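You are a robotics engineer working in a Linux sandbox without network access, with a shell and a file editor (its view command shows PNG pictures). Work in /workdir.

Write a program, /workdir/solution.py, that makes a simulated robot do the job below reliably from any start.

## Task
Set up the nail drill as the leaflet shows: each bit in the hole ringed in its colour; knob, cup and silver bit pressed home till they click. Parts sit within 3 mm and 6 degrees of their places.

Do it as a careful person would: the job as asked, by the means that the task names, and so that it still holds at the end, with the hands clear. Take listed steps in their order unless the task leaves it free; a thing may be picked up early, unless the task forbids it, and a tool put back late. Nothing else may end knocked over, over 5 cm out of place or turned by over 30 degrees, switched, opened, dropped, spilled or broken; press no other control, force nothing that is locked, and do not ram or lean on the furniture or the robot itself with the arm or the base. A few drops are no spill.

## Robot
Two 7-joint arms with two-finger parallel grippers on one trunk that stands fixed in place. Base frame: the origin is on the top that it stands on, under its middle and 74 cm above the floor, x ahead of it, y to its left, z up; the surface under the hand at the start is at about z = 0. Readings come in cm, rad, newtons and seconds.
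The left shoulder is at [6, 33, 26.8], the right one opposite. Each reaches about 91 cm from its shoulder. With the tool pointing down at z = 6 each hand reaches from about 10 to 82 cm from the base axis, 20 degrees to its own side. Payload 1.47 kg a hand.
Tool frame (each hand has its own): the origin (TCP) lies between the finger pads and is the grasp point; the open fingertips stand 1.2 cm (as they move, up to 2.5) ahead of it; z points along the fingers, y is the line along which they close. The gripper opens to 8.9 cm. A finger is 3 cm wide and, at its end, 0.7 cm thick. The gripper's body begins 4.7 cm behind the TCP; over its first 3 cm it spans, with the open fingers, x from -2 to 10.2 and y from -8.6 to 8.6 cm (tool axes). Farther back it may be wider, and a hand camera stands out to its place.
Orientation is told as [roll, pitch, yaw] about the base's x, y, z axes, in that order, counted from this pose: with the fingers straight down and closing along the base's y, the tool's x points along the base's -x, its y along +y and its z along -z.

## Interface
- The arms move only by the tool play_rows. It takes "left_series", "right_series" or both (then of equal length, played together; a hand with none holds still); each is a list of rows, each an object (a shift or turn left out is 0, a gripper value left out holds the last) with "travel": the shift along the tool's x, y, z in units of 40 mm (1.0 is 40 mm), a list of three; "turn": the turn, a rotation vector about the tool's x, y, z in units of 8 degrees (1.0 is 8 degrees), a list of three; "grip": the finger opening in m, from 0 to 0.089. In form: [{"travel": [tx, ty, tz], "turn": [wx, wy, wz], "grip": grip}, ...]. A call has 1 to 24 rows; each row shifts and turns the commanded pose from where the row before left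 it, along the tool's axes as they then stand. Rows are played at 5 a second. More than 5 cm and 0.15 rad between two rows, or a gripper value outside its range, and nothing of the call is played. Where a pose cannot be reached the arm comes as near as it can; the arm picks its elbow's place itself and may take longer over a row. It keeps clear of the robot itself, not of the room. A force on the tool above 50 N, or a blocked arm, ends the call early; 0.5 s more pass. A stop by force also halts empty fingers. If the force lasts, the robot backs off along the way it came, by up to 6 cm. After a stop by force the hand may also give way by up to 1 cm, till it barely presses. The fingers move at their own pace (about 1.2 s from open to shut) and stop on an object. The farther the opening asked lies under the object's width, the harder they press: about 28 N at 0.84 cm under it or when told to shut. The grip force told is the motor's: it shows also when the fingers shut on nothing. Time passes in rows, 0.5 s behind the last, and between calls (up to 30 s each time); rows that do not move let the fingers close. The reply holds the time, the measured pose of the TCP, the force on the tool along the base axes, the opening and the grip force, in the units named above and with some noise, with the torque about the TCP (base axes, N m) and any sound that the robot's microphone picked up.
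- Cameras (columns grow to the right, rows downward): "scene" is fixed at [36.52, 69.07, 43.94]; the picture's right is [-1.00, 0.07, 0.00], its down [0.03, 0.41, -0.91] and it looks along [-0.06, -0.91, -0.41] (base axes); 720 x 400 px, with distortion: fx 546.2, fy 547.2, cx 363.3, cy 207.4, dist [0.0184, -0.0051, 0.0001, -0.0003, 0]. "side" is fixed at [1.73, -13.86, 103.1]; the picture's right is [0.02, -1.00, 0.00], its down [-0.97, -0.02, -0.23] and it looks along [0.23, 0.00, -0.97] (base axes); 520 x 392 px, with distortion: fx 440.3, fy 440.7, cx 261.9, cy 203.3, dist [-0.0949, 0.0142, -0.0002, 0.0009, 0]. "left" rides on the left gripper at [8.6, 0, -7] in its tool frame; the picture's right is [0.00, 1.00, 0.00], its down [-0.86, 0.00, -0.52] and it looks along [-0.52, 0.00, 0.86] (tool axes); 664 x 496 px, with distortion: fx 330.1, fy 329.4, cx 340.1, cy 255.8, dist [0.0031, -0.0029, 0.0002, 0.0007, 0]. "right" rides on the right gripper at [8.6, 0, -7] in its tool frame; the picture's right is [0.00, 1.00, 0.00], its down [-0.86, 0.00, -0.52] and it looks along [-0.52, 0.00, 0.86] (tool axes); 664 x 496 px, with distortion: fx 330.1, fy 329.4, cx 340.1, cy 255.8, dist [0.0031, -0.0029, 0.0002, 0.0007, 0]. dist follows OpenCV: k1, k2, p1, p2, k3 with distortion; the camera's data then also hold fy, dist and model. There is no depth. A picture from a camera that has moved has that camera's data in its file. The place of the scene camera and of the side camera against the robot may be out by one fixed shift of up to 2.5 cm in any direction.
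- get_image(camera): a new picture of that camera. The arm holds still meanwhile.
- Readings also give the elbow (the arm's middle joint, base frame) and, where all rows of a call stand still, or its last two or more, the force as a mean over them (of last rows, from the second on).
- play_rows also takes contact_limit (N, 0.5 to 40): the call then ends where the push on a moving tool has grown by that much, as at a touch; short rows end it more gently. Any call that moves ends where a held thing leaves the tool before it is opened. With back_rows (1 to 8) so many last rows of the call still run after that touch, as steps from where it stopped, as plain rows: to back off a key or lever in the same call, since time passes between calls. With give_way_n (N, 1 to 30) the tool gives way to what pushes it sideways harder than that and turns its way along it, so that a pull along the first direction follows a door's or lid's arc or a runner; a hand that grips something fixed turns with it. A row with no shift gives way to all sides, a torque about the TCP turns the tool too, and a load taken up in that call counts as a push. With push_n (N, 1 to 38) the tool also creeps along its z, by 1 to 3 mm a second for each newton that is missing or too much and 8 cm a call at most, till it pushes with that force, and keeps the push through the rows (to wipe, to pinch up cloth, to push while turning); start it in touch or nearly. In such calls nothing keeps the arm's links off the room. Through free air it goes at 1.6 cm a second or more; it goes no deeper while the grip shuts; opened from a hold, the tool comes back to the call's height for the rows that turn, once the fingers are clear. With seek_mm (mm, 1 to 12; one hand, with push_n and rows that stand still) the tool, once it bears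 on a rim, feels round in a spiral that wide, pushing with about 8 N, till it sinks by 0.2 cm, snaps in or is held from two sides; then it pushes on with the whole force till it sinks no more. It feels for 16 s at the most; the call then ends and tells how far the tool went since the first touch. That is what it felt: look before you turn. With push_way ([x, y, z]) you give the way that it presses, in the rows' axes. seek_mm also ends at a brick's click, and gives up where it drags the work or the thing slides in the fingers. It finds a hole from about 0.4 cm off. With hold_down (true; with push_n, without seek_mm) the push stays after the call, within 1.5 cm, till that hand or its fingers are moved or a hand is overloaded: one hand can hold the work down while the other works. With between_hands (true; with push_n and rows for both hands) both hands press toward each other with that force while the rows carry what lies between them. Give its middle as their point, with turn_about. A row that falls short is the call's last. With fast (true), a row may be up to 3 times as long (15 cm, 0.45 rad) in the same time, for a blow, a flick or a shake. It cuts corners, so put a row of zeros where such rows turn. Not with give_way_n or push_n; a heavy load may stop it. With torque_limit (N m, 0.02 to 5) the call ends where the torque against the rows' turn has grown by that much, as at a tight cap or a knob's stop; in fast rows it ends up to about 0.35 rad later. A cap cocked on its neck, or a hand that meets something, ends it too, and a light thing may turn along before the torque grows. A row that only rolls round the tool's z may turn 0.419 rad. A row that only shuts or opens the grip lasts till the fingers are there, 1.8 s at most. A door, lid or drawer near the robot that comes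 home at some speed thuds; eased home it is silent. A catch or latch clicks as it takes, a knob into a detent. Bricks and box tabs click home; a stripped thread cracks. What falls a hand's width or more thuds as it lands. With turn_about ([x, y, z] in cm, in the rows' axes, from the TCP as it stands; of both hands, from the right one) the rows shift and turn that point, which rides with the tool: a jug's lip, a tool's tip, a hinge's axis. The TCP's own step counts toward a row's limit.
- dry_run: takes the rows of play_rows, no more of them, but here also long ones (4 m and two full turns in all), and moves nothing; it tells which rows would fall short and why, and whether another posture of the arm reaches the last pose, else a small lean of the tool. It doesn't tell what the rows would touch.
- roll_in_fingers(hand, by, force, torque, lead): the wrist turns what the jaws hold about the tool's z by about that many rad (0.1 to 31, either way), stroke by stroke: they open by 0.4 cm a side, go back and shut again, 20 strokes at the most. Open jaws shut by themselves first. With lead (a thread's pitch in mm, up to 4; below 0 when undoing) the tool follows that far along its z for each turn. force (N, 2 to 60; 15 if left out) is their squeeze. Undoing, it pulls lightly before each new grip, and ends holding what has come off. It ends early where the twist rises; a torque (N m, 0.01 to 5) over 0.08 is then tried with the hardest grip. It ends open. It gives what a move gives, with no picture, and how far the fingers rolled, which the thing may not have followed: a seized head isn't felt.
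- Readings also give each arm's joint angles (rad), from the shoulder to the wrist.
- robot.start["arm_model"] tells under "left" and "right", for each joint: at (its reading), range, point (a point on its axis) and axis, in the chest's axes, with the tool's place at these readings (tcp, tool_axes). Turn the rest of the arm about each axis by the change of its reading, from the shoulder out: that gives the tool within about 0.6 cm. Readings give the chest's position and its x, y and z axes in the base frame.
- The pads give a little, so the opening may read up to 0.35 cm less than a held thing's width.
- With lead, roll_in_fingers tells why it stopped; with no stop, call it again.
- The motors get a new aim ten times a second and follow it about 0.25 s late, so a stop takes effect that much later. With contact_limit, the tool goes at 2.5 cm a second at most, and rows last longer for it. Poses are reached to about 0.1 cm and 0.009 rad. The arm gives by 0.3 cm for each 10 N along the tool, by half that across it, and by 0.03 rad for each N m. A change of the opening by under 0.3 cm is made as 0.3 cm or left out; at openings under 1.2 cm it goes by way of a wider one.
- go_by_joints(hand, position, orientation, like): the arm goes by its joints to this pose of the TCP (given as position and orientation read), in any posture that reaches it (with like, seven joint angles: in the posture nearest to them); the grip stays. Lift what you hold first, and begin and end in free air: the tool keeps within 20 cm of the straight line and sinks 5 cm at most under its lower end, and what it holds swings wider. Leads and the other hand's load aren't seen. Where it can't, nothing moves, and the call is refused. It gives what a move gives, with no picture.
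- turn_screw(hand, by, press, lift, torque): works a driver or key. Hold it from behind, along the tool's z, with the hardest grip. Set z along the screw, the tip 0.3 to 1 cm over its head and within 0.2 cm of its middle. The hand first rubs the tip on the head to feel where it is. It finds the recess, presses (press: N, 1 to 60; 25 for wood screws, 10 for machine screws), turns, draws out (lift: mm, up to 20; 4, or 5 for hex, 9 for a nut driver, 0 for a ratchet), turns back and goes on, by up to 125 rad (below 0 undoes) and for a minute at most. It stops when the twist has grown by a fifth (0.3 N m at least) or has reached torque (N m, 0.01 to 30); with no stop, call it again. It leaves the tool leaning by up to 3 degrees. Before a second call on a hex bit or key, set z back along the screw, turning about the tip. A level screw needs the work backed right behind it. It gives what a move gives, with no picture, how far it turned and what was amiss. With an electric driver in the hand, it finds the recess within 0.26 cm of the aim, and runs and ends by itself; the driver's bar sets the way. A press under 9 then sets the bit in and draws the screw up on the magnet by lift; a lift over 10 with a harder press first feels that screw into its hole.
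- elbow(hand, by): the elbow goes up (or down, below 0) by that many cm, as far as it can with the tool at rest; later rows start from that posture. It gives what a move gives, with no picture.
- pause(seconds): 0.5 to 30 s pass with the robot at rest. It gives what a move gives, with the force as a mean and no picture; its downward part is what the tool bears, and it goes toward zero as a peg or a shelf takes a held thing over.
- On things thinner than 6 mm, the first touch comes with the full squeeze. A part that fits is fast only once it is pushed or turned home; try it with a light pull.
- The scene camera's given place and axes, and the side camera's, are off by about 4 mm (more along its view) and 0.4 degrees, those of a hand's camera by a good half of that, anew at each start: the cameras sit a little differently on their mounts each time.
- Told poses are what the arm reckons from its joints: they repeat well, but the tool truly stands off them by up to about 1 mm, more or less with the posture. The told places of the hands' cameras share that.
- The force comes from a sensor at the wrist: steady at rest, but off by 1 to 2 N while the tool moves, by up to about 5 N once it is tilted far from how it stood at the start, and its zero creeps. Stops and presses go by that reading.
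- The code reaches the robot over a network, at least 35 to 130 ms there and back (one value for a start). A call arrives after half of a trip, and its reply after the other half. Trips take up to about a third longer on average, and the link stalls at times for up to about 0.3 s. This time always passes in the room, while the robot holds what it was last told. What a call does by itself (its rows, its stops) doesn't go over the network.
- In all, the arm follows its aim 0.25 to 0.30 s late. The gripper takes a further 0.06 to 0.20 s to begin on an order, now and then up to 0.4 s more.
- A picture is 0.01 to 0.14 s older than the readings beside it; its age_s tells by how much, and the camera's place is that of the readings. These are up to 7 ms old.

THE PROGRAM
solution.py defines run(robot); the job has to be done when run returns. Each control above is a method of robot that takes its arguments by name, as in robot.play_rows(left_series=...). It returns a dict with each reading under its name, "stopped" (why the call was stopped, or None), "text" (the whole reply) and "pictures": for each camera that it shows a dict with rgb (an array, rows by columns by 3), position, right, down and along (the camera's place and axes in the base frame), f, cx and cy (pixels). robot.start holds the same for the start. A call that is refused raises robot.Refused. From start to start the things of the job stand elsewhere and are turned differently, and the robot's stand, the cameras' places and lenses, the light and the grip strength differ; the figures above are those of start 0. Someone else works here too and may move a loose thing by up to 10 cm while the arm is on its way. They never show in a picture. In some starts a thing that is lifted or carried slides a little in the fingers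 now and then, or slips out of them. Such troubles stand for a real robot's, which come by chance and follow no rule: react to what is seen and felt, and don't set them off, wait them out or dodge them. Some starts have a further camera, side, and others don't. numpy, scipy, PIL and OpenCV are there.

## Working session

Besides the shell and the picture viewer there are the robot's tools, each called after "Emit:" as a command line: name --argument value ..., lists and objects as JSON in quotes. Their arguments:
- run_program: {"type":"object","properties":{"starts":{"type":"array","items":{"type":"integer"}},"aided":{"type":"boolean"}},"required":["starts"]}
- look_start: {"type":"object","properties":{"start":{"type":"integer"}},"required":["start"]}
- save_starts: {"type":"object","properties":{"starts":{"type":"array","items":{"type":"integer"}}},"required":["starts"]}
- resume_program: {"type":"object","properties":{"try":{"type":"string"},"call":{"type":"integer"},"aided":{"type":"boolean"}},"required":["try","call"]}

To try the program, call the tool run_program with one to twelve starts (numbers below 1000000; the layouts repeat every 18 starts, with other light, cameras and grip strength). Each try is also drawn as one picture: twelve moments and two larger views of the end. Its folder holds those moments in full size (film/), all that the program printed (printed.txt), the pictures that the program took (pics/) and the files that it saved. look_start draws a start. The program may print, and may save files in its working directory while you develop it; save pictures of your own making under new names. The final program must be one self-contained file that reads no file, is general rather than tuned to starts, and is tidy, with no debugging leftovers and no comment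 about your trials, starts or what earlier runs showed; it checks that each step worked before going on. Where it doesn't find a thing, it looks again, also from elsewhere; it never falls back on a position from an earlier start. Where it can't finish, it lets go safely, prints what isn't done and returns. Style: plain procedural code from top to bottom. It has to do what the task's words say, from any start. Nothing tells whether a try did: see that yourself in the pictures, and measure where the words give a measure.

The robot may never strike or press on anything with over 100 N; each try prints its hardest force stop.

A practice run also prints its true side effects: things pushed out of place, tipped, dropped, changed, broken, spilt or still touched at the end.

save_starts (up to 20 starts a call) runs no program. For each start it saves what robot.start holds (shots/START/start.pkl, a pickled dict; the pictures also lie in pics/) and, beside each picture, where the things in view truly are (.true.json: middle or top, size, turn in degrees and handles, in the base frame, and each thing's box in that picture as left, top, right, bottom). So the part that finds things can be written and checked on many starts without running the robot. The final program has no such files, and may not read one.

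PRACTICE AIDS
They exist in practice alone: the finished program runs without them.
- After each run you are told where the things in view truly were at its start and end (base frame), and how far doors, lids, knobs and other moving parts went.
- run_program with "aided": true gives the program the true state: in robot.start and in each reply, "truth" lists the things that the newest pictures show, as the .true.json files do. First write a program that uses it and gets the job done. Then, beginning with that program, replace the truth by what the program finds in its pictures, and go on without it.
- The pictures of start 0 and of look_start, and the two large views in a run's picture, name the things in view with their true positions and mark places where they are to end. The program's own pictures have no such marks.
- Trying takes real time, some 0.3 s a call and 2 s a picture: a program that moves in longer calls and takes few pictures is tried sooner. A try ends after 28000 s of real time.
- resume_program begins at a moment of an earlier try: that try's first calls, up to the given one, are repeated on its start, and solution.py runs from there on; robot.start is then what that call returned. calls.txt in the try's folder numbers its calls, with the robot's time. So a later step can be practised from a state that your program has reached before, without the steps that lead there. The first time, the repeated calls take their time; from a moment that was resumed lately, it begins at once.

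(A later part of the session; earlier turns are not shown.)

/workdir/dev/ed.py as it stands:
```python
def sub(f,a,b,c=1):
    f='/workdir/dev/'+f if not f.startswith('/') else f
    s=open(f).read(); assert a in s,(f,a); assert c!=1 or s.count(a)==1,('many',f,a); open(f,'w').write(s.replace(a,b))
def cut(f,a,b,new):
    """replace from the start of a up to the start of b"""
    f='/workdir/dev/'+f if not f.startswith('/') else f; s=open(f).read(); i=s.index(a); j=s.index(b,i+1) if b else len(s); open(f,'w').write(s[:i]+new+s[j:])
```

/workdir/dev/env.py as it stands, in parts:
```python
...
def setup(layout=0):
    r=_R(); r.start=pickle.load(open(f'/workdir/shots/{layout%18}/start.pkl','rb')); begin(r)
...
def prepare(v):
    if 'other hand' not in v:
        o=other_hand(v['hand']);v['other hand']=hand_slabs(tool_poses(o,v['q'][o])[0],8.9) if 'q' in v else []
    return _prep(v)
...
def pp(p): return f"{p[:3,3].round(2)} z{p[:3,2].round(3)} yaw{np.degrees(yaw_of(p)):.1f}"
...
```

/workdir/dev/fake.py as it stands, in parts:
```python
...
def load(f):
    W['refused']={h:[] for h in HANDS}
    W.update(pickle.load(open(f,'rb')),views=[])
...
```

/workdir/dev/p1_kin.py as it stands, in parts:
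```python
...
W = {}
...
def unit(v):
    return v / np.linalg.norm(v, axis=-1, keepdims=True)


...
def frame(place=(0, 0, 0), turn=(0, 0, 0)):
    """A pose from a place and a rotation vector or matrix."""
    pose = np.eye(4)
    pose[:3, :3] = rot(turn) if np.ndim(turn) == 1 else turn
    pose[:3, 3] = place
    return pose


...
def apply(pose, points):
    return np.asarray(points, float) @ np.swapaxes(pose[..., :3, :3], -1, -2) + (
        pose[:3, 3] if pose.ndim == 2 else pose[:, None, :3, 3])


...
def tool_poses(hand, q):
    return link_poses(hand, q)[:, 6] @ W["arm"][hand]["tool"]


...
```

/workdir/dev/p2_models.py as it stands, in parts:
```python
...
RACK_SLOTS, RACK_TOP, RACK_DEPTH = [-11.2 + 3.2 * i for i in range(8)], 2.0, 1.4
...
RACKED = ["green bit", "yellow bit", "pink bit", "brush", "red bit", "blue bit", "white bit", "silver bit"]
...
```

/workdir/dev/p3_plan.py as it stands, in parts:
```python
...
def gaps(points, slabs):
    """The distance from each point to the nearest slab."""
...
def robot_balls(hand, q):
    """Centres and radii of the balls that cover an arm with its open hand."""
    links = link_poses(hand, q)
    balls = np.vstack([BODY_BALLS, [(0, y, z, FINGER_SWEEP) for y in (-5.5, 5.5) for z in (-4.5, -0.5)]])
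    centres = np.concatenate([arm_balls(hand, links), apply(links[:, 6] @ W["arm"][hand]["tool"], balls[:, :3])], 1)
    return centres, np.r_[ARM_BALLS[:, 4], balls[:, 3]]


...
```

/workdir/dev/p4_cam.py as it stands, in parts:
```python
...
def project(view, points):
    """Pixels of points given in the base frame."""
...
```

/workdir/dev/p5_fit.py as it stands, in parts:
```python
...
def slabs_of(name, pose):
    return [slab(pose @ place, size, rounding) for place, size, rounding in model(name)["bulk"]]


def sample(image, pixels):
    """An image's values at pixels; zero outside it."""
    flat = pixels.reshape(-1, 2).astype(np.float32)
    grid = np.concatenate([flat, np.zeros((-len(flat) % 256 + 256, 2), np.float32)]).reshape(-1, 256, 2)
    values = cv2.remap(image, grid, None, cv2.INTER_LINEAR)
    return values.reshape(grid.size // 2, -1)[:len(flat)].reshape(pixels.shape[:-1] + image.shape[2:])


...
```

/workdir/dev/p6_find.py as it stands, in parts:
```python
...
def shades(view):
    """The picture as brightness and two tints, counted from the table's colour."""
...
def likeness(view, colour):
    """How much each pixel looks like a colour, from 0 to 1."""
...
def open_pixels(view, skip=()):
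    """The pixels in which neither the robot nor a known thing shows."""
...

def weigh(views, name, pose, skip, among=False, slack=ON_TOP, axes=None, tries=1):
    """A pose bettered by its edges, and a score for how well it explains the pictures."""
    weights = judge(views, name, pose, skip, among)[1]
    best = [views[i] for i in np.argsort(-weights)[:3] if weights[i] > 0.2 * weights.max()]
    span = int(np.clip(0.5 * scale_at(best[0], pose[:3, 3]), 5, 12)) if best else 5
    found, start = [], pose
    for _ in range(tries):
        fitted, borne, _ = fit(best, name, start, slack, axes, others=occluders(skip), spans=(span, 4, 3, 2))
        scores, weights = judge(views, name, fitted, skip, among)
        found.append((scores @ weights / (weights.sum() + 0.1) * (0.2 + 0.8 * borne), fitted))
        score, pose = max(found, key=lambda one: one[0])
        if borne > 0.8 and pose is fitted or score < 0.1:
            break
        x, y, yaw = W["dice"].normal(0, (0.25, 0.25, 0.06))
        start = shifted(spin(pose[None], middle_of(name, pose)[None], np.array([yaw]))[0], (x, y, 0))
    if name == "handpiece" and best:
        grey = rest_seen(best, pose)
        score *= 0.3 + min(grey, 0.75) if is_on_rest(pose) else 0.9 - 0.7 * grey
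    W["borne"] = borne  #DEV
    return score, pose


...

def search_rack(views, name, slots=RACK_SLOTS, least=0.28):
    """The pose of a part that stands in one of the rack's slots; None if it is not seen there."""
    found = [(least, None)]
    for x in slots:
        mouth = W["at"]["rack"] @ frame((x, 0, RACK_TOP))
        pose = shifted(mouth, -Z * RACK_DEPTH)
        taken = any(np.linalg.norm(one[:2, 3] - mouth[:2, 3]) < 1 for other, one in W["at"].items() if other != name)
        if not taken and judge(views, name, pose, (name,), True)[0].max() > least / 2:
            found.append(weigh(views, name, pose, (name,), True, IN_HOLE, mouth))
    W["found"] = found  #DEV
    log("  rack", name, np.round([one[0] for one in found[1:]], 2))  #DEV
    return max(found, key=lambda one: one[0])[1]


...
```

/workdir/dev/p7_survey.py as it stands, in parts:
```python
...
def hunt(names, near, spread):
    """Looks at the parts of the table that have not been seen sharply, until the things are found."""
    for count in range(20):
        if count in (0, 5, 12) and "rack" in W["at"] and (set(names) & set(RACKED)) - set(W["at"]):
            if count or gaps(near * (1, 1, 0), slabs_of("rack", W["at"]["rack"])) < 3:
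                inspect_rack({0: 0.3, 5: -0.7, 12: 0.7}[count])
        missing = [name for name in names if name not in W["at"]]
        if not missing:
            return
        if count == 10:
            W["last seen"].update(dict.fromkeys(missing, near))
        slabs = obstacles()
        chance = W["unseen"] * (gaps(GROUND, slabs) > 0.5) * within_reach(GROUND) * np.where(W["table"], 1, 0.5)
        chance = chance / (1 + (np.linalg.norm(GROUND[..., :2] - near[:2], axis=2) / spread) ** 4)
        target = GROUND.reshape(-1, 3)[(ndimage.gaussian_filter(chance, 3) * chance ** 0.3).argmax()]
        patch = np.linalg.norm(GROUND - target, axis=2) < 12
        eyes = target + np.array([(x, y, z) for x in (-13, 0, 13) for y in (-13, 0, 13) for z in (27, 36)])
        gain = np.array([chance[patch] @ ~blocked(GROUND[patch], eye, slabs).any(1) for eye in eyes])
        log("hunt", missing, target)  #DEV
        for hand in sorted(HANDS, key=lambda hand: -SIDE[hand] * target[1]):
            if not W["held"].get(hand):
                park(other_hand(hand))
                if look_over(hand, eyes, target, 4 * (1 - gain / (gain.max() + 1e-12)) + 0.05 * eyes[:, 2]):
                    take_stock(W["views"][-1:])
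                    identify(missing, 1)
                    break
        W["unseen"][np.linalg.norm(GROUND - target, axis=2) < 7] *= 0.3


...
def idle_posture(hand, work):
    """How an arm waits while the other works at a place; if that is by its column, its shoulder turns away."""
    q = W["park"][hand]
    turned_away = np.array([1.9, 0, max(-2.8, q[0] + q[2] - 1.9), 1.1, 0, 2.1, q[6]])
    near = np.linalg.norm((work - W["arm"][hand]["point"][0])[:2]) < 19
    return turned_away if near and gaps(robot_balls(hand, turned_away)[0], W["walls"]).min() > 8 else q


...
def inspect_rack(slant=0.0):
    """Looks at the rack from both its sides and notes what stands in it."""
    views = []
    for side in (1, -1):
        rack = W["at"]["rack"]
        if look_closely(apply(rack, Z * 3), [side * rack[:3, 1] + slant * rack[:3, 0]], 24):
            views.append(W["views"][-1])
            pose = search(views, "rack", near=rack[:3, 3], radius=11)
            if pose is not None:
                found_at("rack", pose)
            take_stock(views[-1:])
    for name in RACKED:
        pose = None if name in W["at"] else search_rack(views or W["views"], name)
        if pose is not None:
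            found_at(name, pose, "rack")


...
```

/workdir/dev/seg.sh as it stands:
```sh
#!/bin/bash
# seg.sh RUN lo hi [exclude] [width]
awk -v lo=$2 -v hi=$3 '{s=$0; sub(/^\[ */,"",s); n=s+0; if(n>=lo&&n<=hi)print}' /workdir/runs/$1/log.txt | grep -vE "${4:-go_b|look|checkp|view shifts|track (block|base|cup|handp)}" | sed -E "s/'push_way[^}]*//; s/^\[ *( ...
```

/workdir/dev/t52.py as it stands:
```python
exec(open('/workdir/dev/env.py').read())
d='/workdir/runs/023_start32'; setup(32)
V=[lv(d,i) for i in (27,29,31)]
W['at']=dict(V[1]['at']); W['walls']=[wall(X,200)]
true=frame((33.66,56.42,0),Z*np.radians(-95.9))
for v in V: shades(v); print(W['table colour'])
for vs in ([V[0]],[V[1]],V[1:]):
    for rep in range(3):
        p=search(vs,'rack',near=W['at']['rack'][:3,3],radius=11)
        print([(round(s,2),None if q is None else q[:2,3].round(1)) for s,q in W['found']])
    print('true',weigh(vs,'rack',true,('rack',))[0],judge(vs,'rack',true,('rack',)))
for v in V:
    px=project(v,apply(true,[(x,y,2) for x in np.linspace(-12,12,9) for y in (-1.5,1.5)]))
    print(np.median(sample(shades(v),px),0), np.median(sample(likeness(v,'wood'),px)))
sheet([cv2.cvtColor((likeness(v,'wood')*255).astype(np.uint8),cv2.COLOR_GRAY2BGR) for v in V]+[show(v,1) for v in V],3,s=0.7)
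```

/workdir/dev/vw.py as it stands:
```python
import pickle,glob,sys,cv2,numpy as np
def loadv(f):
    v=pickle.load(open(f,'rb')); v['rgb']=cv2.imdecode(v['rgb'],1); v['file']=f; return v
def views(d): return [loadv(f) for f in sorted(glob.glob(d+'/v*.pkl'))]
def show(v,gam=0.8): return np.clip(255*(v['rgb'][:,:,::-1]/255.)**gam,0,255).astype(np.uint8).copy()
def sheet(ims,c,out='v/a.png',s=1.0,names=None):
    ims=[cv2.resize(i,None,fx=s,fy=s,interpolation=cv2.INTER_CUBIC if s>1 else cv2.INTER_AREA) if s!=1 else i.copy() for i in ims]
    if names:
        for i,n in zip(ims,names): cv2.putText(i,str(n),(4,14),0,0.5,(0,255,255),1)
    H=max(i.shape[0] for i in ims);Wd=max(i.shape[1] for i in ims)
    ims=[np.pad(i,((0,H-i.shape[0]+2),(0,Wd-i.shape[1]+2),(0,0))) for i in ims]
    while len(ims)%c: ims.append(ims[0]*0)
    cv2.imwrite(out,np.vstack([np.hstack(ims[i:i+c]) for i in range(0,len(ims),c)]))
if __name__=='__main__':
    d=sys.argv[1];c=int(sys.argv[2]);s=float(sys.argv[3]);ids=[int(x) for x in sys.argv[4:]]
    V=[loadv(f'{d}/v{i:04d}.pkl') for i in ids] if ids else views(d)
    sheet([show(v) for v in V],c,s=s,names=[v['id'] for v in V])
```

View /workdir/v/a.png

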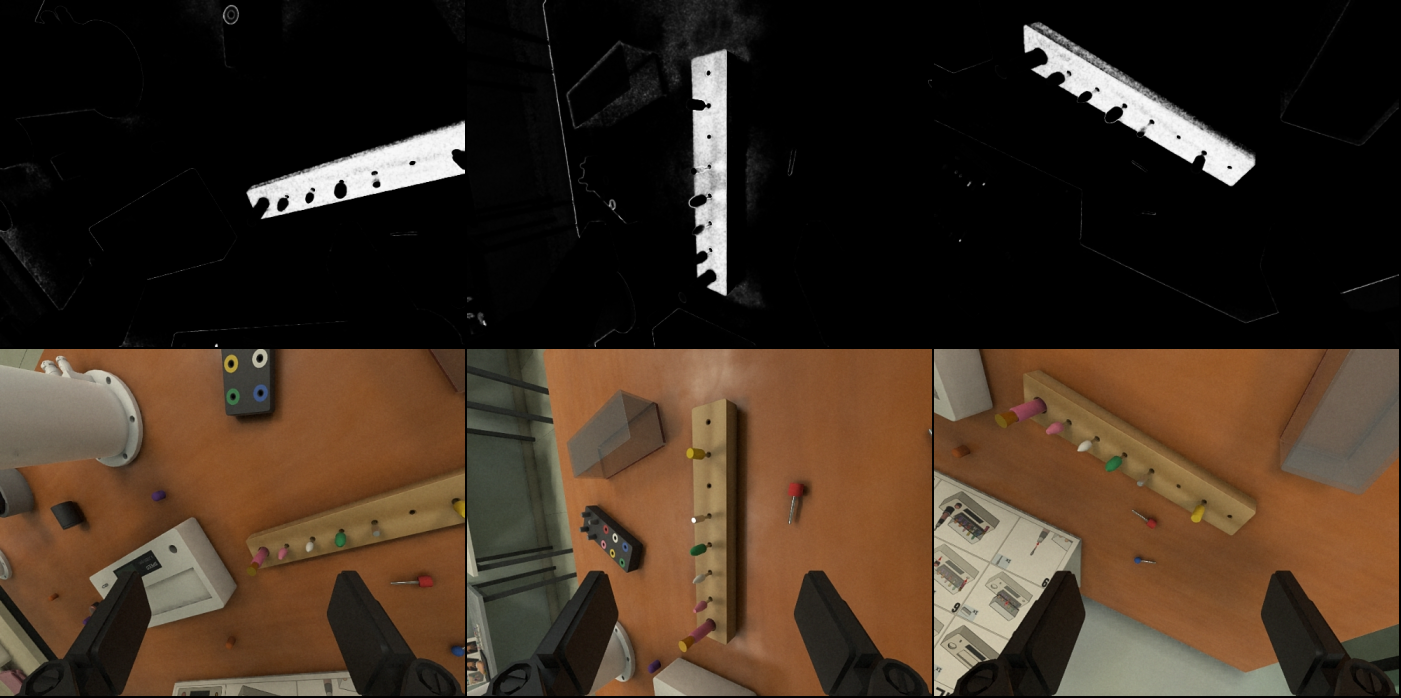

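```bash
cd /workdir && grep -hE " rack (silver|white) bit" runs/019*/log.txt runs/020*/log.txt runs/023*/log.txt | sed -E 's/^\[ *([0-9]+)[^]]*\] */\1 /' | awk '{printf "%s | ", $0} NR%4==0{print ""}'; echo; for r in 023_start37 023_start48; do n=$(grep "did not close" runs/$r/log.txt | sed -E 's/^\[ *([0-9]+).*/\1/'); dev/seg.sh $r $((n-8)) $((n+7)) "checkp|track" 190; done
```

```text
31 rack white bit [0.25 0.23 0.35 0.6 ] | 31 rack silver bit [0.28 0.25 0.42] | 319 rack white bit [0.66] | 645 rack silver bit [0.51] | 
31 rack white bit [0.65 0.4  0.2  0.2 ] | 31 rack silver bit [0.47 0.24 0.23] | 232 rack white bit [0.6] | 28 rack white bit [0.64 0.37 0.21 0.24] | 
28 rack silver bit [0.46 0.25 0.23] | 202 rack white bit [0.52] | 684 rack silver bit [0.47] | 31 rack white bit [0.22 0.25 0.38 0.59] | 
31 rack silver bit [0.22 0.26 0.48] | 29 rack white bit [0.62 0.43 0.19 0.23] | 29 rack silver bit [0.47 0.22 0.19] | 260 rack white bit [0.63] | 
597 rack silver bit [0.43] | 628 rack silver bit [0.16 0.19 0.2  0.2  0.38 0.19 0.21 0.2 ] | 630 rack silver bit [0.36] | 32 rack white bit [0.19 0.21 0.4  0.59] | 
32 rack silver bit [0.19 0.19 0.48] | 377 rack white bit [0.63] | 704 rack silver bit [0.48] | 30 rack white bit [0.24 0.26 0.39 0.6 ] | 
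30 rack silver bit [0.26 0.25 0.45] | 223 rack white bit [0.59] | 510 rack silver bit [0.37] | 31 rack white bit [0.23 0.19 0.35 0.65] | 
31 rack silver bit [0.22 0.22 0.44] | 229 rack white bit [0.61] | 31 rack white bit [0.2  0.17 0.37 0.71] | 31 rack silver bit [0.21 0.2  0.48] | 
249 rack white bit [0.58] | 574 rack silver bit [0.45] | 32 rack white bit [0.22 0.18 0.37 0.61] | 32 rack silver bit [0.2  0.22 0.43] | 
31 rack white bit [0.26 0.23 0.43 0.68] | 31 rack silver bit [0.29 0.25 0.47] | 29 rack white bit [0.26 0.24 0.4  0.62] | 29 rack silver bit [0.23 0.23 0.48] | 
32 rack white bit [0.19 0.2  0.37 0.61] | 32 rack silver bit [0.21 0.2  0.48] | 208 rack white bit [0.59] | 508 rack silver bit [0.47] | 
31 rack white bit [0.19 0.23 0.34 0.58] | 31 rack silver bit [0.21 0.26 0.43] | 235 rack white bit [0.64] | 35 rack white bit [0.55 0.37 0.22 0.22] | 
35 rack silver bit [0.48 0.24 0.21] | 212 rack white bit [0.59] | 485 rack silver bit [0.44] | 31 rack white bit [0.2  0.18 0.34 0.65] | 
31 rack silver bit [0.21 0.19 0.45] | 232 rack white bit [0.56] | 31 rack white bit [0.63 0.4  0.18 0.2 ] | 31 rack silver bit [0.47 0.2  0.23] | 
213 rack white bit [0.64] | 587 rack silver bit [0.43] | 31 rack white bit [0.14 0.27 0.22 0.21 0.23 0.21 0.18 0.12] | 31 rack silver bit [0.19 0.28 0.23 0.23 0.24 0.23 0.24 0.21] | 
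181 rack white bit [0.24 0.21 0.37 0.64] | 184 rack white bit [0.6] | 653 rack silver bit [0.27 0.26 0.26 0.44 0.25 0.25 0.26 0.23] | 655 rack silver bit [0.48] | 
31 rack white bit [0.59 0.4  0.22 0.24] | 31 rack silver bit [0.47 0.23 0.25] | 203 rack white bit [0.61] | 499 rack silver bit [0.47] | 
29 rack white bit [0.28 0.27 0.4  0.59] | 29 rack silver bit [0.27 0.25 0.47] | 220 rack white bit [0.52] | 583 rack silver bit [0.48] | 
30 rack white bit [0.64 0.36 0.21 0.23] | 30 rack silver bit [0.45 0.23 0.27] | 207 rack white bit [0.63] | 529 rack silver bit [0.45] | 
32 rack white bit [0.17 0.19 0.36 0.64] | 32 rack silver bit [0.17 0.18 0.49] | 32 rack white bit [0.22 0.17 0.31 0.64] | 32 rack silver bit [0.23 0.2  0.41] | 
224 rack white bit [0.59] | 600 rack silver bit [0.41] | 
298 play r 1  [30.89, -24.6, 14.26] F [-0.1, 0.0, 0.5] w 2.93 g 0.0   
299 go_b r 0  [39.86, -62.79, 18.83] F [0.6, 0.6, 0.2] w 2.93 g 0.0  dq0.05 q[-1.6 -0.3  0.8  2.5 -1.9 -0.1  1. ]  
300 go_b r 0  [36.34, -53.1, 8.04] F [0.5, 0.0, 0.4] w 2.93 g 0.0  dq0.05 q[-0.6 -0.1  0.1  2.6  0.   0.6  1.2]  
301 look right [ 36.34 -53.17   8.07] z[-0. -0. -1.] yaw-104.9
301 recheck orange sleeve 2 0.67 [ 36.31 -53.12  -0.  ] z[0. 0. 1.] yaw-82.1 -> [ 36.31 -53.05  -0.  ] z[0. 0. 1.] yaw-79.2
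302 play r 1  [36.27, -53.1, 6.79] F [0.3, 0.2, 0.7] w 2.93 g 0.1   
303 play r 9 {cl: 5} [36.37, -53.06, 3.52] F [0.4, 0.2, 0.6] w 2.93 g 0.0   
303 pick landing [ 0.06 -0.01  0.06]
304 play r 1  [36.35, -53.04, 3.51] F [0.4, 0.0, 0.8] w 0.0 g 21.2   
305 play r 1  [36.35, -53.04, 3.51] F [0.3, 0.0, 0.9] w 2.87 g 0.2   
306 play r 3  [36.38, -53.02, 7.92] F [0.4, 0.2, 0.6] w 2.87 g 0.1   
306 TROUBLE the fingers did not close on the orange sleeve 2
306 plan orange sleeve 2 right 1.1 2.9 [-0.    0.    3.46] z[ 0.  0. -1.] yaw180.0
307 go_b r 0  [36.36, -53.13, 7.99] F [0.4, 0.1, 0.7] w 2.87 g 0.1  dq0.03 q[-0.6 -0.1 -0.   2.6 -0.   0.6  0.1]  
308 look right [ 36.4  -53.15   8.04] z[-0.01 -0.   -1.  ] yaw-37.3
308 recheck orange sleeve 2 0.79 [ 36.31 -53.05  -0.  ] z[0. 0. 1.] yaw-82.1 -> [ 31.57 -56.25  -0.  ] z[0. 0. 1.] yaw-47.5
308 plan orange sleeve 2 right 1.1 2.9 [-0.    0.    3.46] z[ 0.  0. -1.] yaw180.0
309 go_b r 0  [31.57, -56.24, 7.98] F [0.6, 0.1, 0.7] w 2.87 g 0.0  dq0.01 q[-0.7 -0.1  0.   2.7 -0.   0.6 -0.1]  
310 look right [ 31.61 -56.31   8.03] z[-0. -0. -1.] yaw-37.3
310 recheck orange sleeve 2 0.86 [ 31.57 -56.25  -0.  ] z[0. 0. 1.] yaw-82.1 -> [ 31.6  -56.26  -0.  ] z[0. 0. 1.] yaw-79.0
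311 play r 1  [31.6, -56.23, 6.84] F [0.4, 0.1, 0.7] w 2.87 g 0.1   
312 play r 10 {cl: 5} [31.63, -56.24, 3.49] F [0.4, 0.0, 0.7] w 2.87 g 0.1   
312 pick landing [0.03 0.02 0.03]
313 play r 1  [31.63, -56.23, 3.48] F [0.5, 0.1, 0.8] w 1.28 g 27.0   
257 play r 1  [48.21, 0.87, 14.15] F [0.1, 0.3, -0.4] w 2.92 g 0.1   
258 go_b r 0  [48.22, 1.0, 21.3] F [0.0, 0.3, -0.7] w 2.92 g 0.0  dq0.01 q[ 0.7  0.3  0.   1.8 -0.   1.1  0.3]  
259 go_b r 0  [67.43, -23.84, 8.04] F [0.1, 0.3, -0.3] w 2.92 g 0.0  dq0.00 q[ 0.2  0.7 -0.   1.5  0.   0.9  0.2]  
260 look right [ 67.37 -23.93   8.02] z[ 0.   -0.01 -1.  ] yaw-1.7
260 recheck orange sleeve 1 0.84 [ 67.45 -23.95   0.  ] z[0. 0. 1.] yaw110.6 -> [ 67.2  -24.06   0.  ] z[0. 0. 1.] yaw108.6
261 play r 1  [67.17, -24.18, 6.81] F [0.2, 0.5, -0.4] w 2.92 g 0.1   
262 play r 10 {cl: 5} [67.28, -24.05, 3.38] F [0.3, 0.4, -0.4] w 2.92 g 0.1   
262 pick landing [ 0.08  0.01 -0.09]
263 play r 1  [67.24, -24.04, 3.39] F [0.1, 0.2, -0.4] w 0.0 g 21.2   
264 play r 1  [67.24, -24.04, 3.39] F [0.3, 0.3, -0.3] w 2.88 g 0.1   
265 play r 4  [67.22, -24.05, 8.01] F [-0.1, 0.3, -0.2] w 2.88 g 0.1   
265 TROUBLE the fingers did not close on the orange sleeve 1
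265 plan orange sleeve 1 right 0.3 2.9 [-0.    0.    3.46] z[ 0.  0. -1.] yaw180.0
266 go_b r 0  [67.2, -24.09, 7.95] F [0.2, 0.3, -0.4] w 2.88 g 0.0  dq0.02 q[ 0.2  0.7 -0.   1.5  0.   0.9  1.3]  
267 look right [ 67.16 -24.09   7.93] z[-0. -0. -1.] yaw-69.4
267 recheck orange sleeve 1 0.75 [ 67.2  -24.06   0.  ] z[0. 0. 1.] yaw110.6 -> [ 72.7  -15.94   0.65] z[-0.09 -1.    0.  ] yaw-5.3
267 plan orange sleeve 1 right 4.2 2.9 [-1.96  0.    2.69] z[ 0.56  0.   -0.83] yaw180.0
268 go_b r 0  [67.3, -24.07, 14.98] F [0.2, 0.2, -0.3] w 2.88 g 0.0  dq0.00 q[ 0.2  0.6 -0.   1.5  0.   1.1  1.3]  
269 go_b r 0  [72.44, -18.58, 7.08] F [0.0, 0.4, -0.2] w 2.88 g 0.1  dq0.05 q[ 0.   1.  -0.1  1.3  1.2  1.2 -2.2]  
270 look right [ 72.42 -18.72   7.02] z[ 0.08  0.82 -0.56] yaw84.9
270 recheck orange sleeve 1 0.64 [ 72.7  -15.94   0.65] z[-0.09 -1.    0.  ] yaw174.7 -> [ 72.67 -17.05  -0.  ] z[0. 0. 1.] yaw-13.5
270 plan orange sleeve 1 right 0.4 2.9 [-0.    0.    3.46] z[ 0.  0. -1.] yaw180.0
271 go_b r 0  [72.46, -18.61, 14.09] F [0.0, 0.6, -0.2] w 2.88 g 0.0  dq0.01 q[ 0.   0.8 -0.1  1.3  1.1  1.3 -2.1]  
272 go_b r 0  [72.71, -17.08, 7.92] F [0.0, 0.4, -0.4] w 2.88 g 0.1  dq0.02 q[ 0.2  0.9  0.   1.1 -0.   1.1 -2.1]  
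```

```bash
cd /workdir && dev/seg.sh 023_start34 419 445 "checkp|track|view sh" 190; dev/seg.sh 023_start34 275 297 "checkp|track|view sh" 190
```

```text
419 look left [37.68 17.91 12.69] z[-0.51 -0.82 -0.28] yaw-33.3
419 PLACED hood 0.67 [0.03 0.   0.01] z[-0.  0.  1.] yaw-0.1
419 plan knob left 0.9 4.4 [-0.  0.  3.] z[ 0.  0. -1.] yaw180.0
420 go_b r 0  [51.79, -27.32, 34.51] F [-1.7, -0.3, -0.4] w 6.37 g 0.1  dq0.19 q[ 1.2 -0.  -1.1  1.7  0.   1.5 -0.7]  
421 go_b r 0  [32.51, -60.76, 53.53] F [-2.0, -0.1, -0.2] w 6.37 g 0.1  dq0.82 q[ 1.1  0.  -1.9  1.1  0.   2.1 -0.8]  
422 go_b r 0  [32.61, -60.73, 53.47] F [-1.3, -0.4, -0.1] w 6.37 g 0.0  dq0.81 q[ 1.1  0.  -1.9  1.1  0.   2.1 -0.8]  
423 go_b r 0  [32.61, -60.73, 53.47] F [-1.4, -0.4, -0.1] w 6.37 g 0.0  dq0.81 q[ 1.1  0.  -1.9  1.1  0.   2.1 -0.8]  
424 go_b r 0  [32.61, -60.73, 53.47] F [-1.4, -0.5, 0.0] w 6.37 g 0.0  dq0.81 q[ 1.1  0.  -1.9  1.1  0.   2.1 -0.8]  
424 TROUBLE the right arm has no free way
424 plan knob left 1.0 4.4 [-0.  0.  3.] z[ 0.  0. -1.] yaw180.0
425 go_b r 0  [32.61, -60.73, 53.47] F [-1.3, -0.5, -0.1] w 6.37 g 0.1  dq0.81 q[ 1.1  0.  -1.9  1.1  0.   2.1 -0.8]  
426 go_b r 0  [32.61, -60.73, 53.47] F [-1.3, -0.4, 0.0] w 6.37 g 0.0  dq0.81 q[ 1.1  0.  -1.9  1.1  0.   2.1 -0.8]  
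427 go_b r 0  [32.61, -60.73, 53.47] F [-1.2, -0.4, 0.0] w 6.37 g 0.0  dq0.81 q[ 1.1  0.  -1.9  1.1  0.   2.1 -0.8]  
428 go_b r 0  [32.61, -60.73, 53.47] F [-1.2, -0.4, -0.1] w 6.37 g 0.1  dq0.81 q[ 1.1  0.  -1.9  1.1  0.   2.1 -0.8]  
428 TROUBLE the right arm has no free way
428 plan knob left 1.0 4.4 [-0.  0.  3.] z[ 0.  0. -1.] yaw180.0
429 go_b r 0  [32.61, -60.73, 53.47] F [-1.3, -0.5, -0.1] w 6.37 g 0.0  dq0.81 q[ 1.1  0.  -1.9  1.1  0.   2.1 -0.8]  
430 go_b r 0  [32.61, -60.73, 53.47] F [-1.3, -0.5, -0.1] w 6.37 g 0.1  dq0.81 q[ 1.1  0.  -1.9  1.1  0.   2.1 -0.8]  
431 go_b r 0  [32.61, -60.73, 53.47] F [-1.3, -0.6, -0.1] w 6.37 g 0.1  dq0.81 q[ 1.1  0.  -1.9  1.1  0.   2.1 -0.8]  
432 go_b r 0  [32.61, -60.73, 53.47] F [-1.2, -0.6, -0.1] w 6.37 g 0.0  dq0.81 q[ 1.1  0.  -1.9  1.1  0.   2.1 -0.8]  
432 TROUBLE the right arm has no free way
432 hunt ['knob'] [ -8.  -18.    0.5]
433 go_b l 0  [21.88, 49.96, 37.97] F [-0.5, -0.1, 0.8] w 2.02 g 0.0  dq0.02 q[-0.8 -0.8  0.   2.3  0.   1.7  2.3]  
434 go_b r 0  [39.72, -24.12, 33.37] F [-1.3, -0.3, -0.6] w 6.37 g 0.1  dq0.05 q[ 1.  -0.1 -0.9  1.8  0.2  1.8 -1.4]  
435 go_b r 0  [5.94, -10.97, 17.6] F [-1.5, -0.4, 0.0] w 6.37 g 0.0  dq0.02 q[ 1.1 -0.3 -0.   2.6  0.5  1.6 -1.9]  
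436 look right [  6.   -10.93  17.64] z[-0.7  -0.26 -0.67] yaw147.4
436 found knob 0.52 [ -3.29 -19.37   0.  ] z[0. 0. 1.] yaw157.3
436 plan knob left 1.1 4.4 [-0.  0.  3.] z[ 0.  0. -1.] yaw180.0
437 go_b r 0  [39.52, -23.27, 31.54] F [-1.5, -0.3, -0.3] w 6.37 g 0.1  dq0.06 q[ 1.4 -0.1 -1.3  1.8  0.3  1.8 -1.4]  
438 go_b r 0  [32.61, -60.72, 53.45] F [-1.3, -0.4, -0.6] w 6.37 g 0.1  dq0.41 q[ 1.5  0.  -2.3  1.1  0.   2.1 -0.8]  
439 play l 1  [21.9, 49.95, 37.96] F [-0.7, -0.2, 0.7] w 4.32 g 0.0   
440 go_b l 0  [40.56, 11.47, 34.85] F [-0.1, 0.3, 0.5] w 4.32 g 0.0  dq0.02 q[ 0.3 -0.2  0.4  2.  -0.3  1.4  2.3]  
441 go_b l 0  [11.05, -15.81, 7.81] F [-0.3, 0.1, 0.6] w 4.32 g 0.0  dq0.02 q[ 0.6  0.6  1.   2.  -0.8  1.1  2.2]  
442 go_b l 0  [-3.25, -19.37, 7.48] F [-0.9, -0.2, 0.6] w 4.32 g 0.1  dq0.05 q[ 0.8  0.7  1.1  1.9 -0.8  1.   2.3]  
443 look left [ -3.3  -19.35   7.52] z[ 0.    0.01 -1.  ] yaw-0.3
443 recheck knob 0.63 [ -3.29 -19.37   0.  ] z[0. 0. 1.] yaw157.3 -> [ -3.35 -19.31   0.01] z[0. 0. 1.] yaw158.0
444 play l 1  [-3.4, -19.24, 6.46] F [-0.7, -0.2, 0.9] w 4.32 g 0.0   
445 play l 10 {cl: 5} [-3.35, -19.4, 3.02] F [-0.5, -0.1, 0.9] w 4.32 g 0.1   
445 pick landing [-0.   -0.09  0.01]
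275 look right [ 35.62 -14.86  12.3 ] z[-0.36  0.93 -0.12] yaw29.2
275 PLACED orange sleeve 1 0.77 [ 0.04  0.   -0.02] z[ 0. -0.  1.] yaw-157.6
275 plan purple sleeve 1 left 5.8 2.9 [-1.01  0.    3.19] z[ 0.5   0.   -0.87] yaw180.0
276 go_b r 0  [32.62, -60.69, 53.45] F [-1.2, -0.5, 0.3] w 1.51 g 0.0  dq0.33 q[ 1.6 -0.  -2.4  1.1 -0.   2.1 -0.8]  
277 play l 1  [29.05, 0.91, 14.32] F [-0.2, 0.1, 0.4] w 2.92 g 0.1   
277 REFUSED go_by_joints it found no way there; nothing moved [1.15 0.92 0.16 1.17 0.44 1.13 1.3 ]
278 go_b l 0  [26.38, -18.4, 13.25] F [-0.2, -0.6, 0.7] w 2.92 g 0.1  dq0.03 q[1.  0.4 0.1 1.8 0.2 1.  0.5]  
278 REFUSED go_by_joints it found no way there; nothing moved [1.15 0.92 0.16 1.17 0.44 1.13 1.3 ]
279 go_b l 0  [22.32, -26.85, 10.88] F [-0.2, -0.5, 1.0] w 2.92 g 0.1  dq0.00 q[1.1 0.7 0.1 1.5 0.3 1.  0.9]  
279 REFUSED go_by_joints it found no way there; nothing moved [1.15 0.92 0.16 1.17 0.44 1.13 1.3 ]
280 go_b l 0  [19.8, -30.36, 9.39] F [-0.5, -0.3, 0.9] w 2.92 g 0.0  dq0.01 q[1.1 0.8 0.1 1.3 0.4 1.1 1.1]  
280 REFUSED go_by_joints it found no way there; nothing moved [1.15 0.92 0.16 1.17 0.44 1.13 1.3 ]
280 TROUBLE the left arm has no free way
280 plan purple sleeve 1 right 6.1 2.9 [-1.01  0.    3.19] z[ 0.5   0.   -0.87] yaw180.0
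281 go_b l 0  [50.77, 18.24, 31.74] F [-0.3, -0.1, 0.9] w 2.92 g 0.1  dq0.08 q[ 0.2 -0.   0.   1.8  0.2  1.4  1.7]  
282 go_b l 0  [21.95, 50.02, 37.96] F [0.1, -0.3, 0.8] w 2.92 g 0.1  dq0.02 q[-0.8 -0.8  0.   2.3  0.   1.7  2.3]  
283 play r 1  [32.63, -60.67, 53.46] F [-1.3, -0.7, 0.1] w 2.92 g 0.1   
284 go_b r 0  [21.98, -50.0, 37.98] F [-1.0, -0.7, 0.3] w 2.92 g 0.0  dq0.00 q[-0.8 -0.8 -0.   2.3 -0.   1.7 -0.8]  
285 go_b r 0  [48.97, -44.86, 51.42] F [-0.9, -0.2, 0.6] w 2.92 g 0.0  dq0.04 q[ 0.3 -0.8 -0.5  2.4  1.1  0.4 -1.4]  
286 go_b r 0  [48.68, -40.07, 25.48] F [-0.9, -0.7, -0.1] w 2.92 g 0.1  dq0.01 q[ 1.  -0.9 -0.9  2.5  1.8 -0.5 -1.8]  
287 go_b r 0  [17.08, -33.55, 14.73] F [-1.3, -0.5, 0.3] w 2.92 g 0.1  dq0.01 q[ 1.8 -0.9 -1.3  2.7  2.6 -1.4 -2.2]  
287 REFUSED go_by_joints it found no way there; nothing moved [ 2.   -0.95 -1.6   2.71  2.36 -1.24 -2.15]
288 go_b r 0  [17.28, -33.47, 11.22] F [-1.2, -0.3, 0.1] w 2.92 g 0.1  dq0.02 q[ 1.9 -0.9 -1.5  2.7  2.5 -1.3 -2.2]  
288 REFUSED go_by_joints it found no way there; nothing moved [ 2.   -0.95 -1.6   2.71  2.36 -1.24 -2.15]
288 REFUSED go_by_joints it found no way there; nothing moved [ 1.96 -0.93 -1.53  2.7   2.42 -1.27 -2.18]
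288 REFUSED go_by_joints it found no way there; nothing moved [ 1.94 -0.93 -1.5   2.69  2.44 -1.29 -2.19]
288 TROUBLE the right arm has no free way
288 plan purple sleeve 1 right 6.3 2.9 [-1.01  0.    3.19] z[ 0.5   0.   -0.87] yaw180.0
288 REFUSED go_by_joints it found no way there; nothing moved [ 1.54 -0.87 -1.6   2.68  2.51 -1.07 -1.98]
288 REFUSED go_by_joints it found no way there; nothing moved [ 1.73 -0.89 -1.53  2.68  2.49 -1.19 -2.09]
288 REFUSED go_by_joints it found no way there; nothing moved [ 1.83 -0.91 -1.5   2.68  2.48 -1.25 -2.15]
289 go_b r 0  [17.13, -33.6, 10.76] F [-1.2, -0.6, 0.3] w 2.92 g 0.0  dq0.00 q[ 1.9 -0.9 -1.5  2.7  2.5 -1.3 -2.2]  
289 REFUSED go_by_joints it found no way there; nothing moved [ 1.83 -0.91 -1.5   2.68  2.48 -1.25 -2.15]
290 go_b r 0  [17.17, -33.59, 17.76] F [-1.1, -0.8, 0.3] w 2.92 g 0.0  dq0.00 q[ 1.7 -0.9 -1.2  2.6  2.7 -1.5 -2.2]  
290 REFUSED go_by_joints it found no way there; nothing moved [ 1.54 -0.87 -1.6   2.68  2.51 -1.07 -1.98]
291 go_b r 0  [17.24, -33.76, 12.81] F [-1.1, -0.6, 0.3] w 2.92 g 0.0  dq0.02 q[ 1.6 -0.9 -1.4  2.6  2.6 -1.3 -2.1]  
291 REFUSED go_by_joints it found no way there; nothing moved [ 1.54 -0.87 -1.6   2.68  2.51 -1.07 -1.98]
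292 go_b r 0  [17.13, -33.93, 10.48] F [-1.1, -0.5, 0.2] w 2.92 g 0.1  dq0.01 q[ 1.6 -0.9 -1.5  2.7  2.5 -1.2 -2. ]  
292 REFUSED go_by_joints it found no way there; nothing moved [ 1.54 -0.87 -1.6   2.68  2.51 -1.07 -1.98]
292 REFUSED go_by_joints it found no way there; nothing moved [ 1.57 -0.89 -1.54  2.67  2.53 -1.13 -2.  ]
292 TROUBLE the right arm has no free way
292 hunt ['purple sleeve 1'] [ 20.  -34.    0.5]
293 go_b r 0  [46.75, -35.12, 18.19] F [-0.8, -0.7, 0.4] w 2.92 g 0.0  dq0.02 q[ 1.2 -0.8 -1.   2.6  1.8 -0.4 -1.8]  
294 go_b r 0  [49.4, -22.17, 35.64] F [-0.8, 0.3, 0.0] w 2.92 g 0.0  dq0.01 q[ 0.7 -0.7 -0.6  2.6  1.   0.4 -1.5]  
295 go_b r 0  [27.97, -29.7, 21.88] F [-0.9, -0.7, -0.4] w 2.92 g 0.1  dq0.01 q[ 0.2 -0.6 -0.   2.6 -0.   1.5 -1.1]  
296 look right [ 27.99 -29.59  21.91] z[-0.32 -0.06 -0.95] yaw73.3
296 found purple sleeve 1 0.73 [ 16.15 -33.74  -0.  ] z[0. 0. 1.] yaw-21.7
296 plan purple sleeve 1 left 7.1 2.9 [-1.01  0.    3.19] z[ 0.5   0.   -0.87] yaw180.0
297 go_b r 0  [32.65, -60.71, 53.48] F [-1.1, -0.5, -0.2] w 2.92 g 0.0  dq0.30 q[ 1.6 -0.  -2.4  1.1 -0.   2.1 -0.8]  
```

```bash
cd /workdir && cat > /tmp/e.py <<'EOF'
exec(open('/workdir/dev/ed.py').read())
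sub('p6_find.py','''def weigh(views, name, pose,''','''def centred_on_wood(views, rack):
    """The rack moved along its length to where it covers most of the wood that the pictures show."""
    along = np.arange(-25, 25.1, 0.25)
    top, foot = (apply(rack, [(x, y, z) for x in along for y in (-1.2, 1.2)]) for z in (RACK_TOP, 0.3))
    wood = np.zeros(len(top))
    for view in views:
        looks = np.minimum(sample(likeness(view, "wood"), project(view, top)), 1 - sample(likeness(view, "table"), project(view, foot)))
        wood += (looks - 0.5) * sample(open_pixels(view, ["rack"] + RACKED), project(view, top))
    covered = np.convolve(wood[::2] + wood[1::2], np.ones(105), "same") - 0.2 * np.abs(along)
    return rack @ frame(X * along[covered.argmax()])


def weigh(views, name, pose,''')
sub('p6_find.py','''    found, start = [], pose
    for _ in range(tries):''','''    found, start = [], centred_on_wood(best, pose) if name == "rack" else pose
    for _ in range(tries):''')
sub('p6_find.py','slots=RACK_SLOTS, least=0.28','slots=RACK_SLOTS, least=0.33')
sub('p7_survey.py','''    for name in RACKED:
        pose = None if name in W["at"] else search_rack(views or W["views"], name)
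''','''    for name in RACKED:
        pose = None if name in W["in"] else search_rack(views or W["views"], name)
''')
sub('p7_survey.py','''            if count or gaps(near * (1, 1, 0), slabs_of("rack", W["at"]["rack"])) < 3:
                inspect_rack({0: 0.3, 5: -0.7, 12: 0.7}[count])
''','''            inspect_rack({0: 0.5, 5: -0.7, 12: 0.2}[count])
''')
sub('p7_survey.py','''    turned_away = np.array([1.9, 0, max(-2.8, q[0] + q[2] - 1.9), 1.1, 0, 2.1, q[6]])''','''    turned_away = np.array([1.9, -0.35, -2.0, 1.1, 0, 1.8, q[6]])''')
EOF
python /tmp/e.py; python dev/t52.py | head -16; cat > /tmp/t.py <<'EOF'
exec(open('/workdir/dev/env.py').read())
print(W['arm']['right']['range'])
for q in ([1.9,0,-2.7,1.1,0,2.1,0],[1.9,-.35,-2.0,1.1,0,1.8,0],[1.9,-.35,-2.2,1.0,0,1.8,0],[1.9,-.3,-1.8,.9,0,1.8,0]):
    c,r=robot_balls('right',np.array(q)); print(pp(tool_poses('right',q)[0]), c[0,[10,21]].round(0).ravel(), (c[0].T-r).min(1).round(0))
EOF
python /tmp/t.py
```

```text
{'left': array([4.769, 4.28 , 3.656], dtype=float32)}
{'left': array([4.935, 4.454, 3.878], dtype=float32)}
{'left': array([4.92 , 4.438, 3.817], dtype=float32)}
[(0.33, None), (np.float64(0.0), array([37.5, 77.9])), (np.float64(0.0), array([37.1, 77.9])), (np.float64(0.0), array([37.6, 77.9])), (np.float64(0.0), array([37.5, 78. ]))]
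[(0.33, None), (np.float64(0.0), array([37.5, 77.9])), (np.float64(0.0), array([37.8, 77.9])), (np.float64(0.0), array([37.1, 77.9])), (np.float64(0.0), array([37.1, 77.9]))]
[(0.33, None), (np.float64(0.0), array([37.5, 77.9])), (np.float64(0.0), array([37.6, 78. ])), (np.float64(0.0), array([37.5, 77.9])), (np.float64(0.0), array([37.6, 78. ]))]
true 0.0 (array([0.712]), array([3.102]))
[(0.33, None), (np.float64(0.0), array([37.8, 85.9])), (np.float64(0.0), array([34.4, 84.2])), (np.float64(0.0), array([36.6, 83.5])), (np.float64(0.05), array([31.6, 31.4]))]
[(0.33, None), (np.float64(0.0), array([37.8, 85.9])), (np.float64(0.01), array([29.9, 29.5])), (np.float64(0.08), array([30.2, 32.7])), (np.float64(0.07), array([30.3, 31.5]))]
[(0.33, None), (np.float64(0.0), array([37.8, 85.9])), (np.float64(0.08), array([30.3, 32.6])), (np.float64(0.06), array([30.3, 31.5])), (np.float64(0.06), array([31.2, 31.4]))]
true 0.35026844720781297 (array([0.376]), array([3.92]))
[(0.33, None), (np.float64(0.15), array([31.5, 36.2])), (np.float64(0.06), array([31.9, 32.8])), (np.float64(0.06), array([31.7, 32.8])), (np.float64(0.07), array([32. , 31.4]))]
[(0.33, None), (np.float64(0.18), array([31.3, 36.8])), (np.float64(0.09), array([32.1, 32.8])), (np.float64(0.06), array([31.6, 32.8])), (np.float64(0.06), array([31.7, 32.8]))]
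[(0.33, None), (np.float64(0.15), array([31.5, 36.6])), (np.float64(0.06), array([32.6, 31.3])), (np.float64(0.06), array([31.7, 32.8])), (np.float64(0.11), array([30.7, 33. ]))]
true 0.03915011047173941 (array([0.376, 0.561]), array([3.92 , 4.661]))
[ 0.204 -0.235  0.097] 0.932298
[[-3.054 -2.025 -3.054 -0.052 -3.054 -1.658 -3.054]
 [ 3.054  2.059  3.054  3.059  3.054  3.107  3.054]]
[ 32.75 -60.56  53.47] z[-0.041  0.042 -0.998] yaw-45.8 [ 10. -37.  56.  28. -56.  79.] [ -7. -70.  15.]
[ 54.22 -46.07  48.11] z[ 0.128  0.297 -0.946] yaw-8.7 [ 14. -43.  54.  44. -52.  71.] [ -7. -62.  15.]
[ 52.49 -55.78  49.24] z[ 0.212  0.218 -0.953] yaw-21.0 [ 14. -44.  53.  40. -58.  72.] [ -7. -68.  15.]
[ 53.89 -38.63  59.73] z[ 0.337  0.3   -0.892] yaw-1.3 [ 14. -41.  54.  38. -46.  79.] [ -7. -56.  15.]
```

```bash
cd /workdir && cat > /tmp/e.py <<'EOF'
exec(open('/workdir/dev/ed.py').read())
cut('p6_find.py','def centred_on_wood','def weigh(','''def centred_on_wood(views, rack):
    """The rack moved along its length to where its top covers most of the wood that the pictures show."""
    along = np.arange(-25, 25.1, 0.25)
    top, wood = apply(rack, [(x, y, RACK_TOP) for x in along for y in (-1.2, 0, 1.2)]), np.zeros(3 * len(along))
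    for view in views:
        wood += sample((likeness(view, "wood") - 0.3) * open_pixels(view, ["rack"] + RACKED), project(view, top))
    covered = np.convolve(wood.reshape(-1, 3).sum(1), np.ones(105), "same") - 0.2 * np.abs(along)
    return rack @ frame(X * along[covered[48:-48].argmax() + 48])


''')
EOF
python /tmp/e.py; python dev/t52.py | sed 's/np.float64//g; s/array//g' | head -16
```

```text
{'left': ([4.769, 4.28 , 3.656], dtype=float32)}
{'left': ([4.935, 4.454, 3.878], dtype=float32)}
{'left': ([4.92 , 4.438, 3.817], dtype=float32)}
[(0.33, None), ((0.64), ([33.8, 56.5])), ((0.59), ([33.8, 56.5])), ((0.46), ([33.9, 56.5])), ((0.55), ([33.9, 57. ]))]
[(0.33, None), ((0.64), ([33.8, 56.5])), ((0.48), ([34.1, 56.9])), ((0.56), ([33.9, 57.4])), ((0.46), ([34., 57.]))]
[(0.33, None), ((0.64), ([33.8, 56.5])), ((0.55), ([33.9, 57.5])), ((0.45), ([34.2, 56.9])), ((0.49), ([34.1, 57.7]))]
true 0.5888695442237551 (([0.712]), ([3.102]))
[(0.33, None), ((0.38), ([33.6, 56.4])), ((0.28), ([32.4, 56.5])), ((0.41), ([33.6, 56.4])), ((0.41), ([33.6, 56.4]))]
[(0.33, None), ((0.38), ([33.6, 56.4])), ((0.28), ([32.4, 56.5])), ((0.28), ([32.4, 56.5])), ((0.29), ([32.4, 56.5]))]
[(0.33, None), ((0.38), ([33.6, 56.4])), ((0.27), ([32.4, 56.5])), ((0.28), ([32.4, 56.5])), ((0.29), ([32.4, 56.5]))]
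true 0.35026844720781297 (([0.376]), ([3.92]))
[(0.33, None), ((0.43), ([33.7, 56.5])), ((0.4), ([33.7, 56.5])), ((0.33), ([33.8, 56.4])), ((0.4), ([33.7, 56.5]))]
[(0.33, None), ((0.43), ([33.7, 56.5])), ((0.41), ([33.8, 57.2])), ((0.4), ([33.7, 56.5])), ((0.4), ([33.7, 56.5]))]
[(0.33, None), ((0.43), ([33.7, 56.5])), ((0.31), ([33.7, 56.1])), ((0.4), ([33.7, 56.5])), ((0.39), ([33.7, 56.4]))]
true 0.3977066754700005 (([0.376, 0.561]), ([3.92 , 4.661]))
[ 0.204 -0.235  0.097] 0.932298
```

```bash
cd /workdir && cat > dev/t53.py <<'EOF'
exec(open('/workdir/dev/env.py').read())
R=[]
for d in sorted(glob.glob('/workdir/runs/02[03]_*')):
    cs=sorted(glob.glob(d+'/c0*.pkl'))
    if len(cs)<5: continue
    setup(int(d.split('start')[1])); w=pickle.load(open(cs[4],'rb')); rack=w['at']['rack']
    for f in sorted(glob.glob(d+'/v00[23]*.pkl')):
        v=prepare(loadv(f)); W['at']=dict(v['at'])
        if 'rack' not in W['at']: continue
        for s in (1,-1):
            n=s*rack[:3,1]; eye=v['camera'][:3,3]-rack[:3,3]
            if unit(eye)@n>0.3 and np.linalg.norm(eye)<35:
                pts=apply(rack,[(x,2.2*s,z) for x in np.linspace(-11,11,23) for z in (0.7,1.3)]); px=project(v,pts)
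                ok=sample(open_pixels(v,['rack']),px)>0.9
                if ok.sum()>15:
                    m=np.median(sample(shades(v),px)[ok],0); R.append(m)
                    print(d[-11:],f[-8:-4],m.round(2),'wood %.2f table %.2f'%tuple(np.mean(sample(likeness(v,c),px)[ok]) for c in ('wood','table')))
R=np.array(R); print(R.mean(0),R.std(0))
EOF
python dev/t53.py
```

```text
020_start10 0030 [-0.7  -0.13 -0.05] wood 0.00 table 0.59
020_start10 0032 [ 0.03 -0.17  0.08] wood 0.46 table 0.95
020_start11 0028 [-0.78 -0.12 -0.12] wood 0.00 table 0.44
020_start11 0030 [ 0.12 -0.17  0.08] wood 0.46 table 0.95
020_start12 0028 [-0.71 -0.14 -0.06] wood 0.01 table 0.56
020_start12 0031 [-0.01 -0.17  0.08] wood 0.37 table 0.94
020_start13 0029 [-0.68 -0.14 -0.08] wood 0.00 table 0.51
020_start13 0031 [-0.12 -0.16  0.06] wood 0.28 table 0.90
020_start17 0030 [-0.67 -0.13 -0.08] wood 0.00 table 0.52
020_start17 0032 [ 0.04 -0.16  0.08] wood 0.33 table 0.96
020_start17 0037 [-0.26 -0.17  0.04] wood 0.22 table 0.83
/020_start5 0029 [-0.68 -0.14 -0.09] wood 0.01 table 0.50
/020_start5 0031 [ 0.08 -0.17  0.09] wood 0.47 table 0.95
/020_start7 0033 [ 0.04 -0.17  0.09] wood 0.46 table 0.95
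/020_start7 0035 [-0.74 -0.16 -0.04] wood 0.01 table 0.53
/020_start8 0029 [-0.74 -0.13 -0.12] wood 0.00 table 0.42
/020_start8 0031 [-0.01 -0.17  0.09] wood 0.39 table 0.95
/020_start9 0029 [-0.04 -0.18  0.08] wood 0.44 table 0.92
/020_start9 0031 [-0.74 -0.12 -0.14] wood 0.00 table 0.41
023_start32 0029 [-0.73 -0.11 -0.09] wood 0.00 table 0.57
023_start32 0031 [ 0.01 -0.17  0.08] wood 0.41 table 0.93
023_start33 0029 [ 0.04 -0.17  0.09] wood 0.44 table 0.96
023_start33 0031 [-0.65 -0.14 -0.07] wood 0.01 table 0.54
023_start34 0027 [-0.66 -0.17 -0.05] wood 0.03 table 0.52
023_start34 0029 [ 0.1  -0.2   0.11] wood 0.74 table 0.92
023_start37 0028 [-0.06 -0.18  0.09] wood 0.42 table 0.93
023_start37 0030 [-0.72 -0.13 -0.1 ] wood 0.00 table 0.51
023_start48 0029 [-0.74 -0.11 -0.1 ] wood 0.00 table 0.55
023_start48 0032 [-0.05 -0.17  0.07] wood 0.37 table 0.91
[-0.345 -0.154  0.001] [0.359 0.023 0.086]
```

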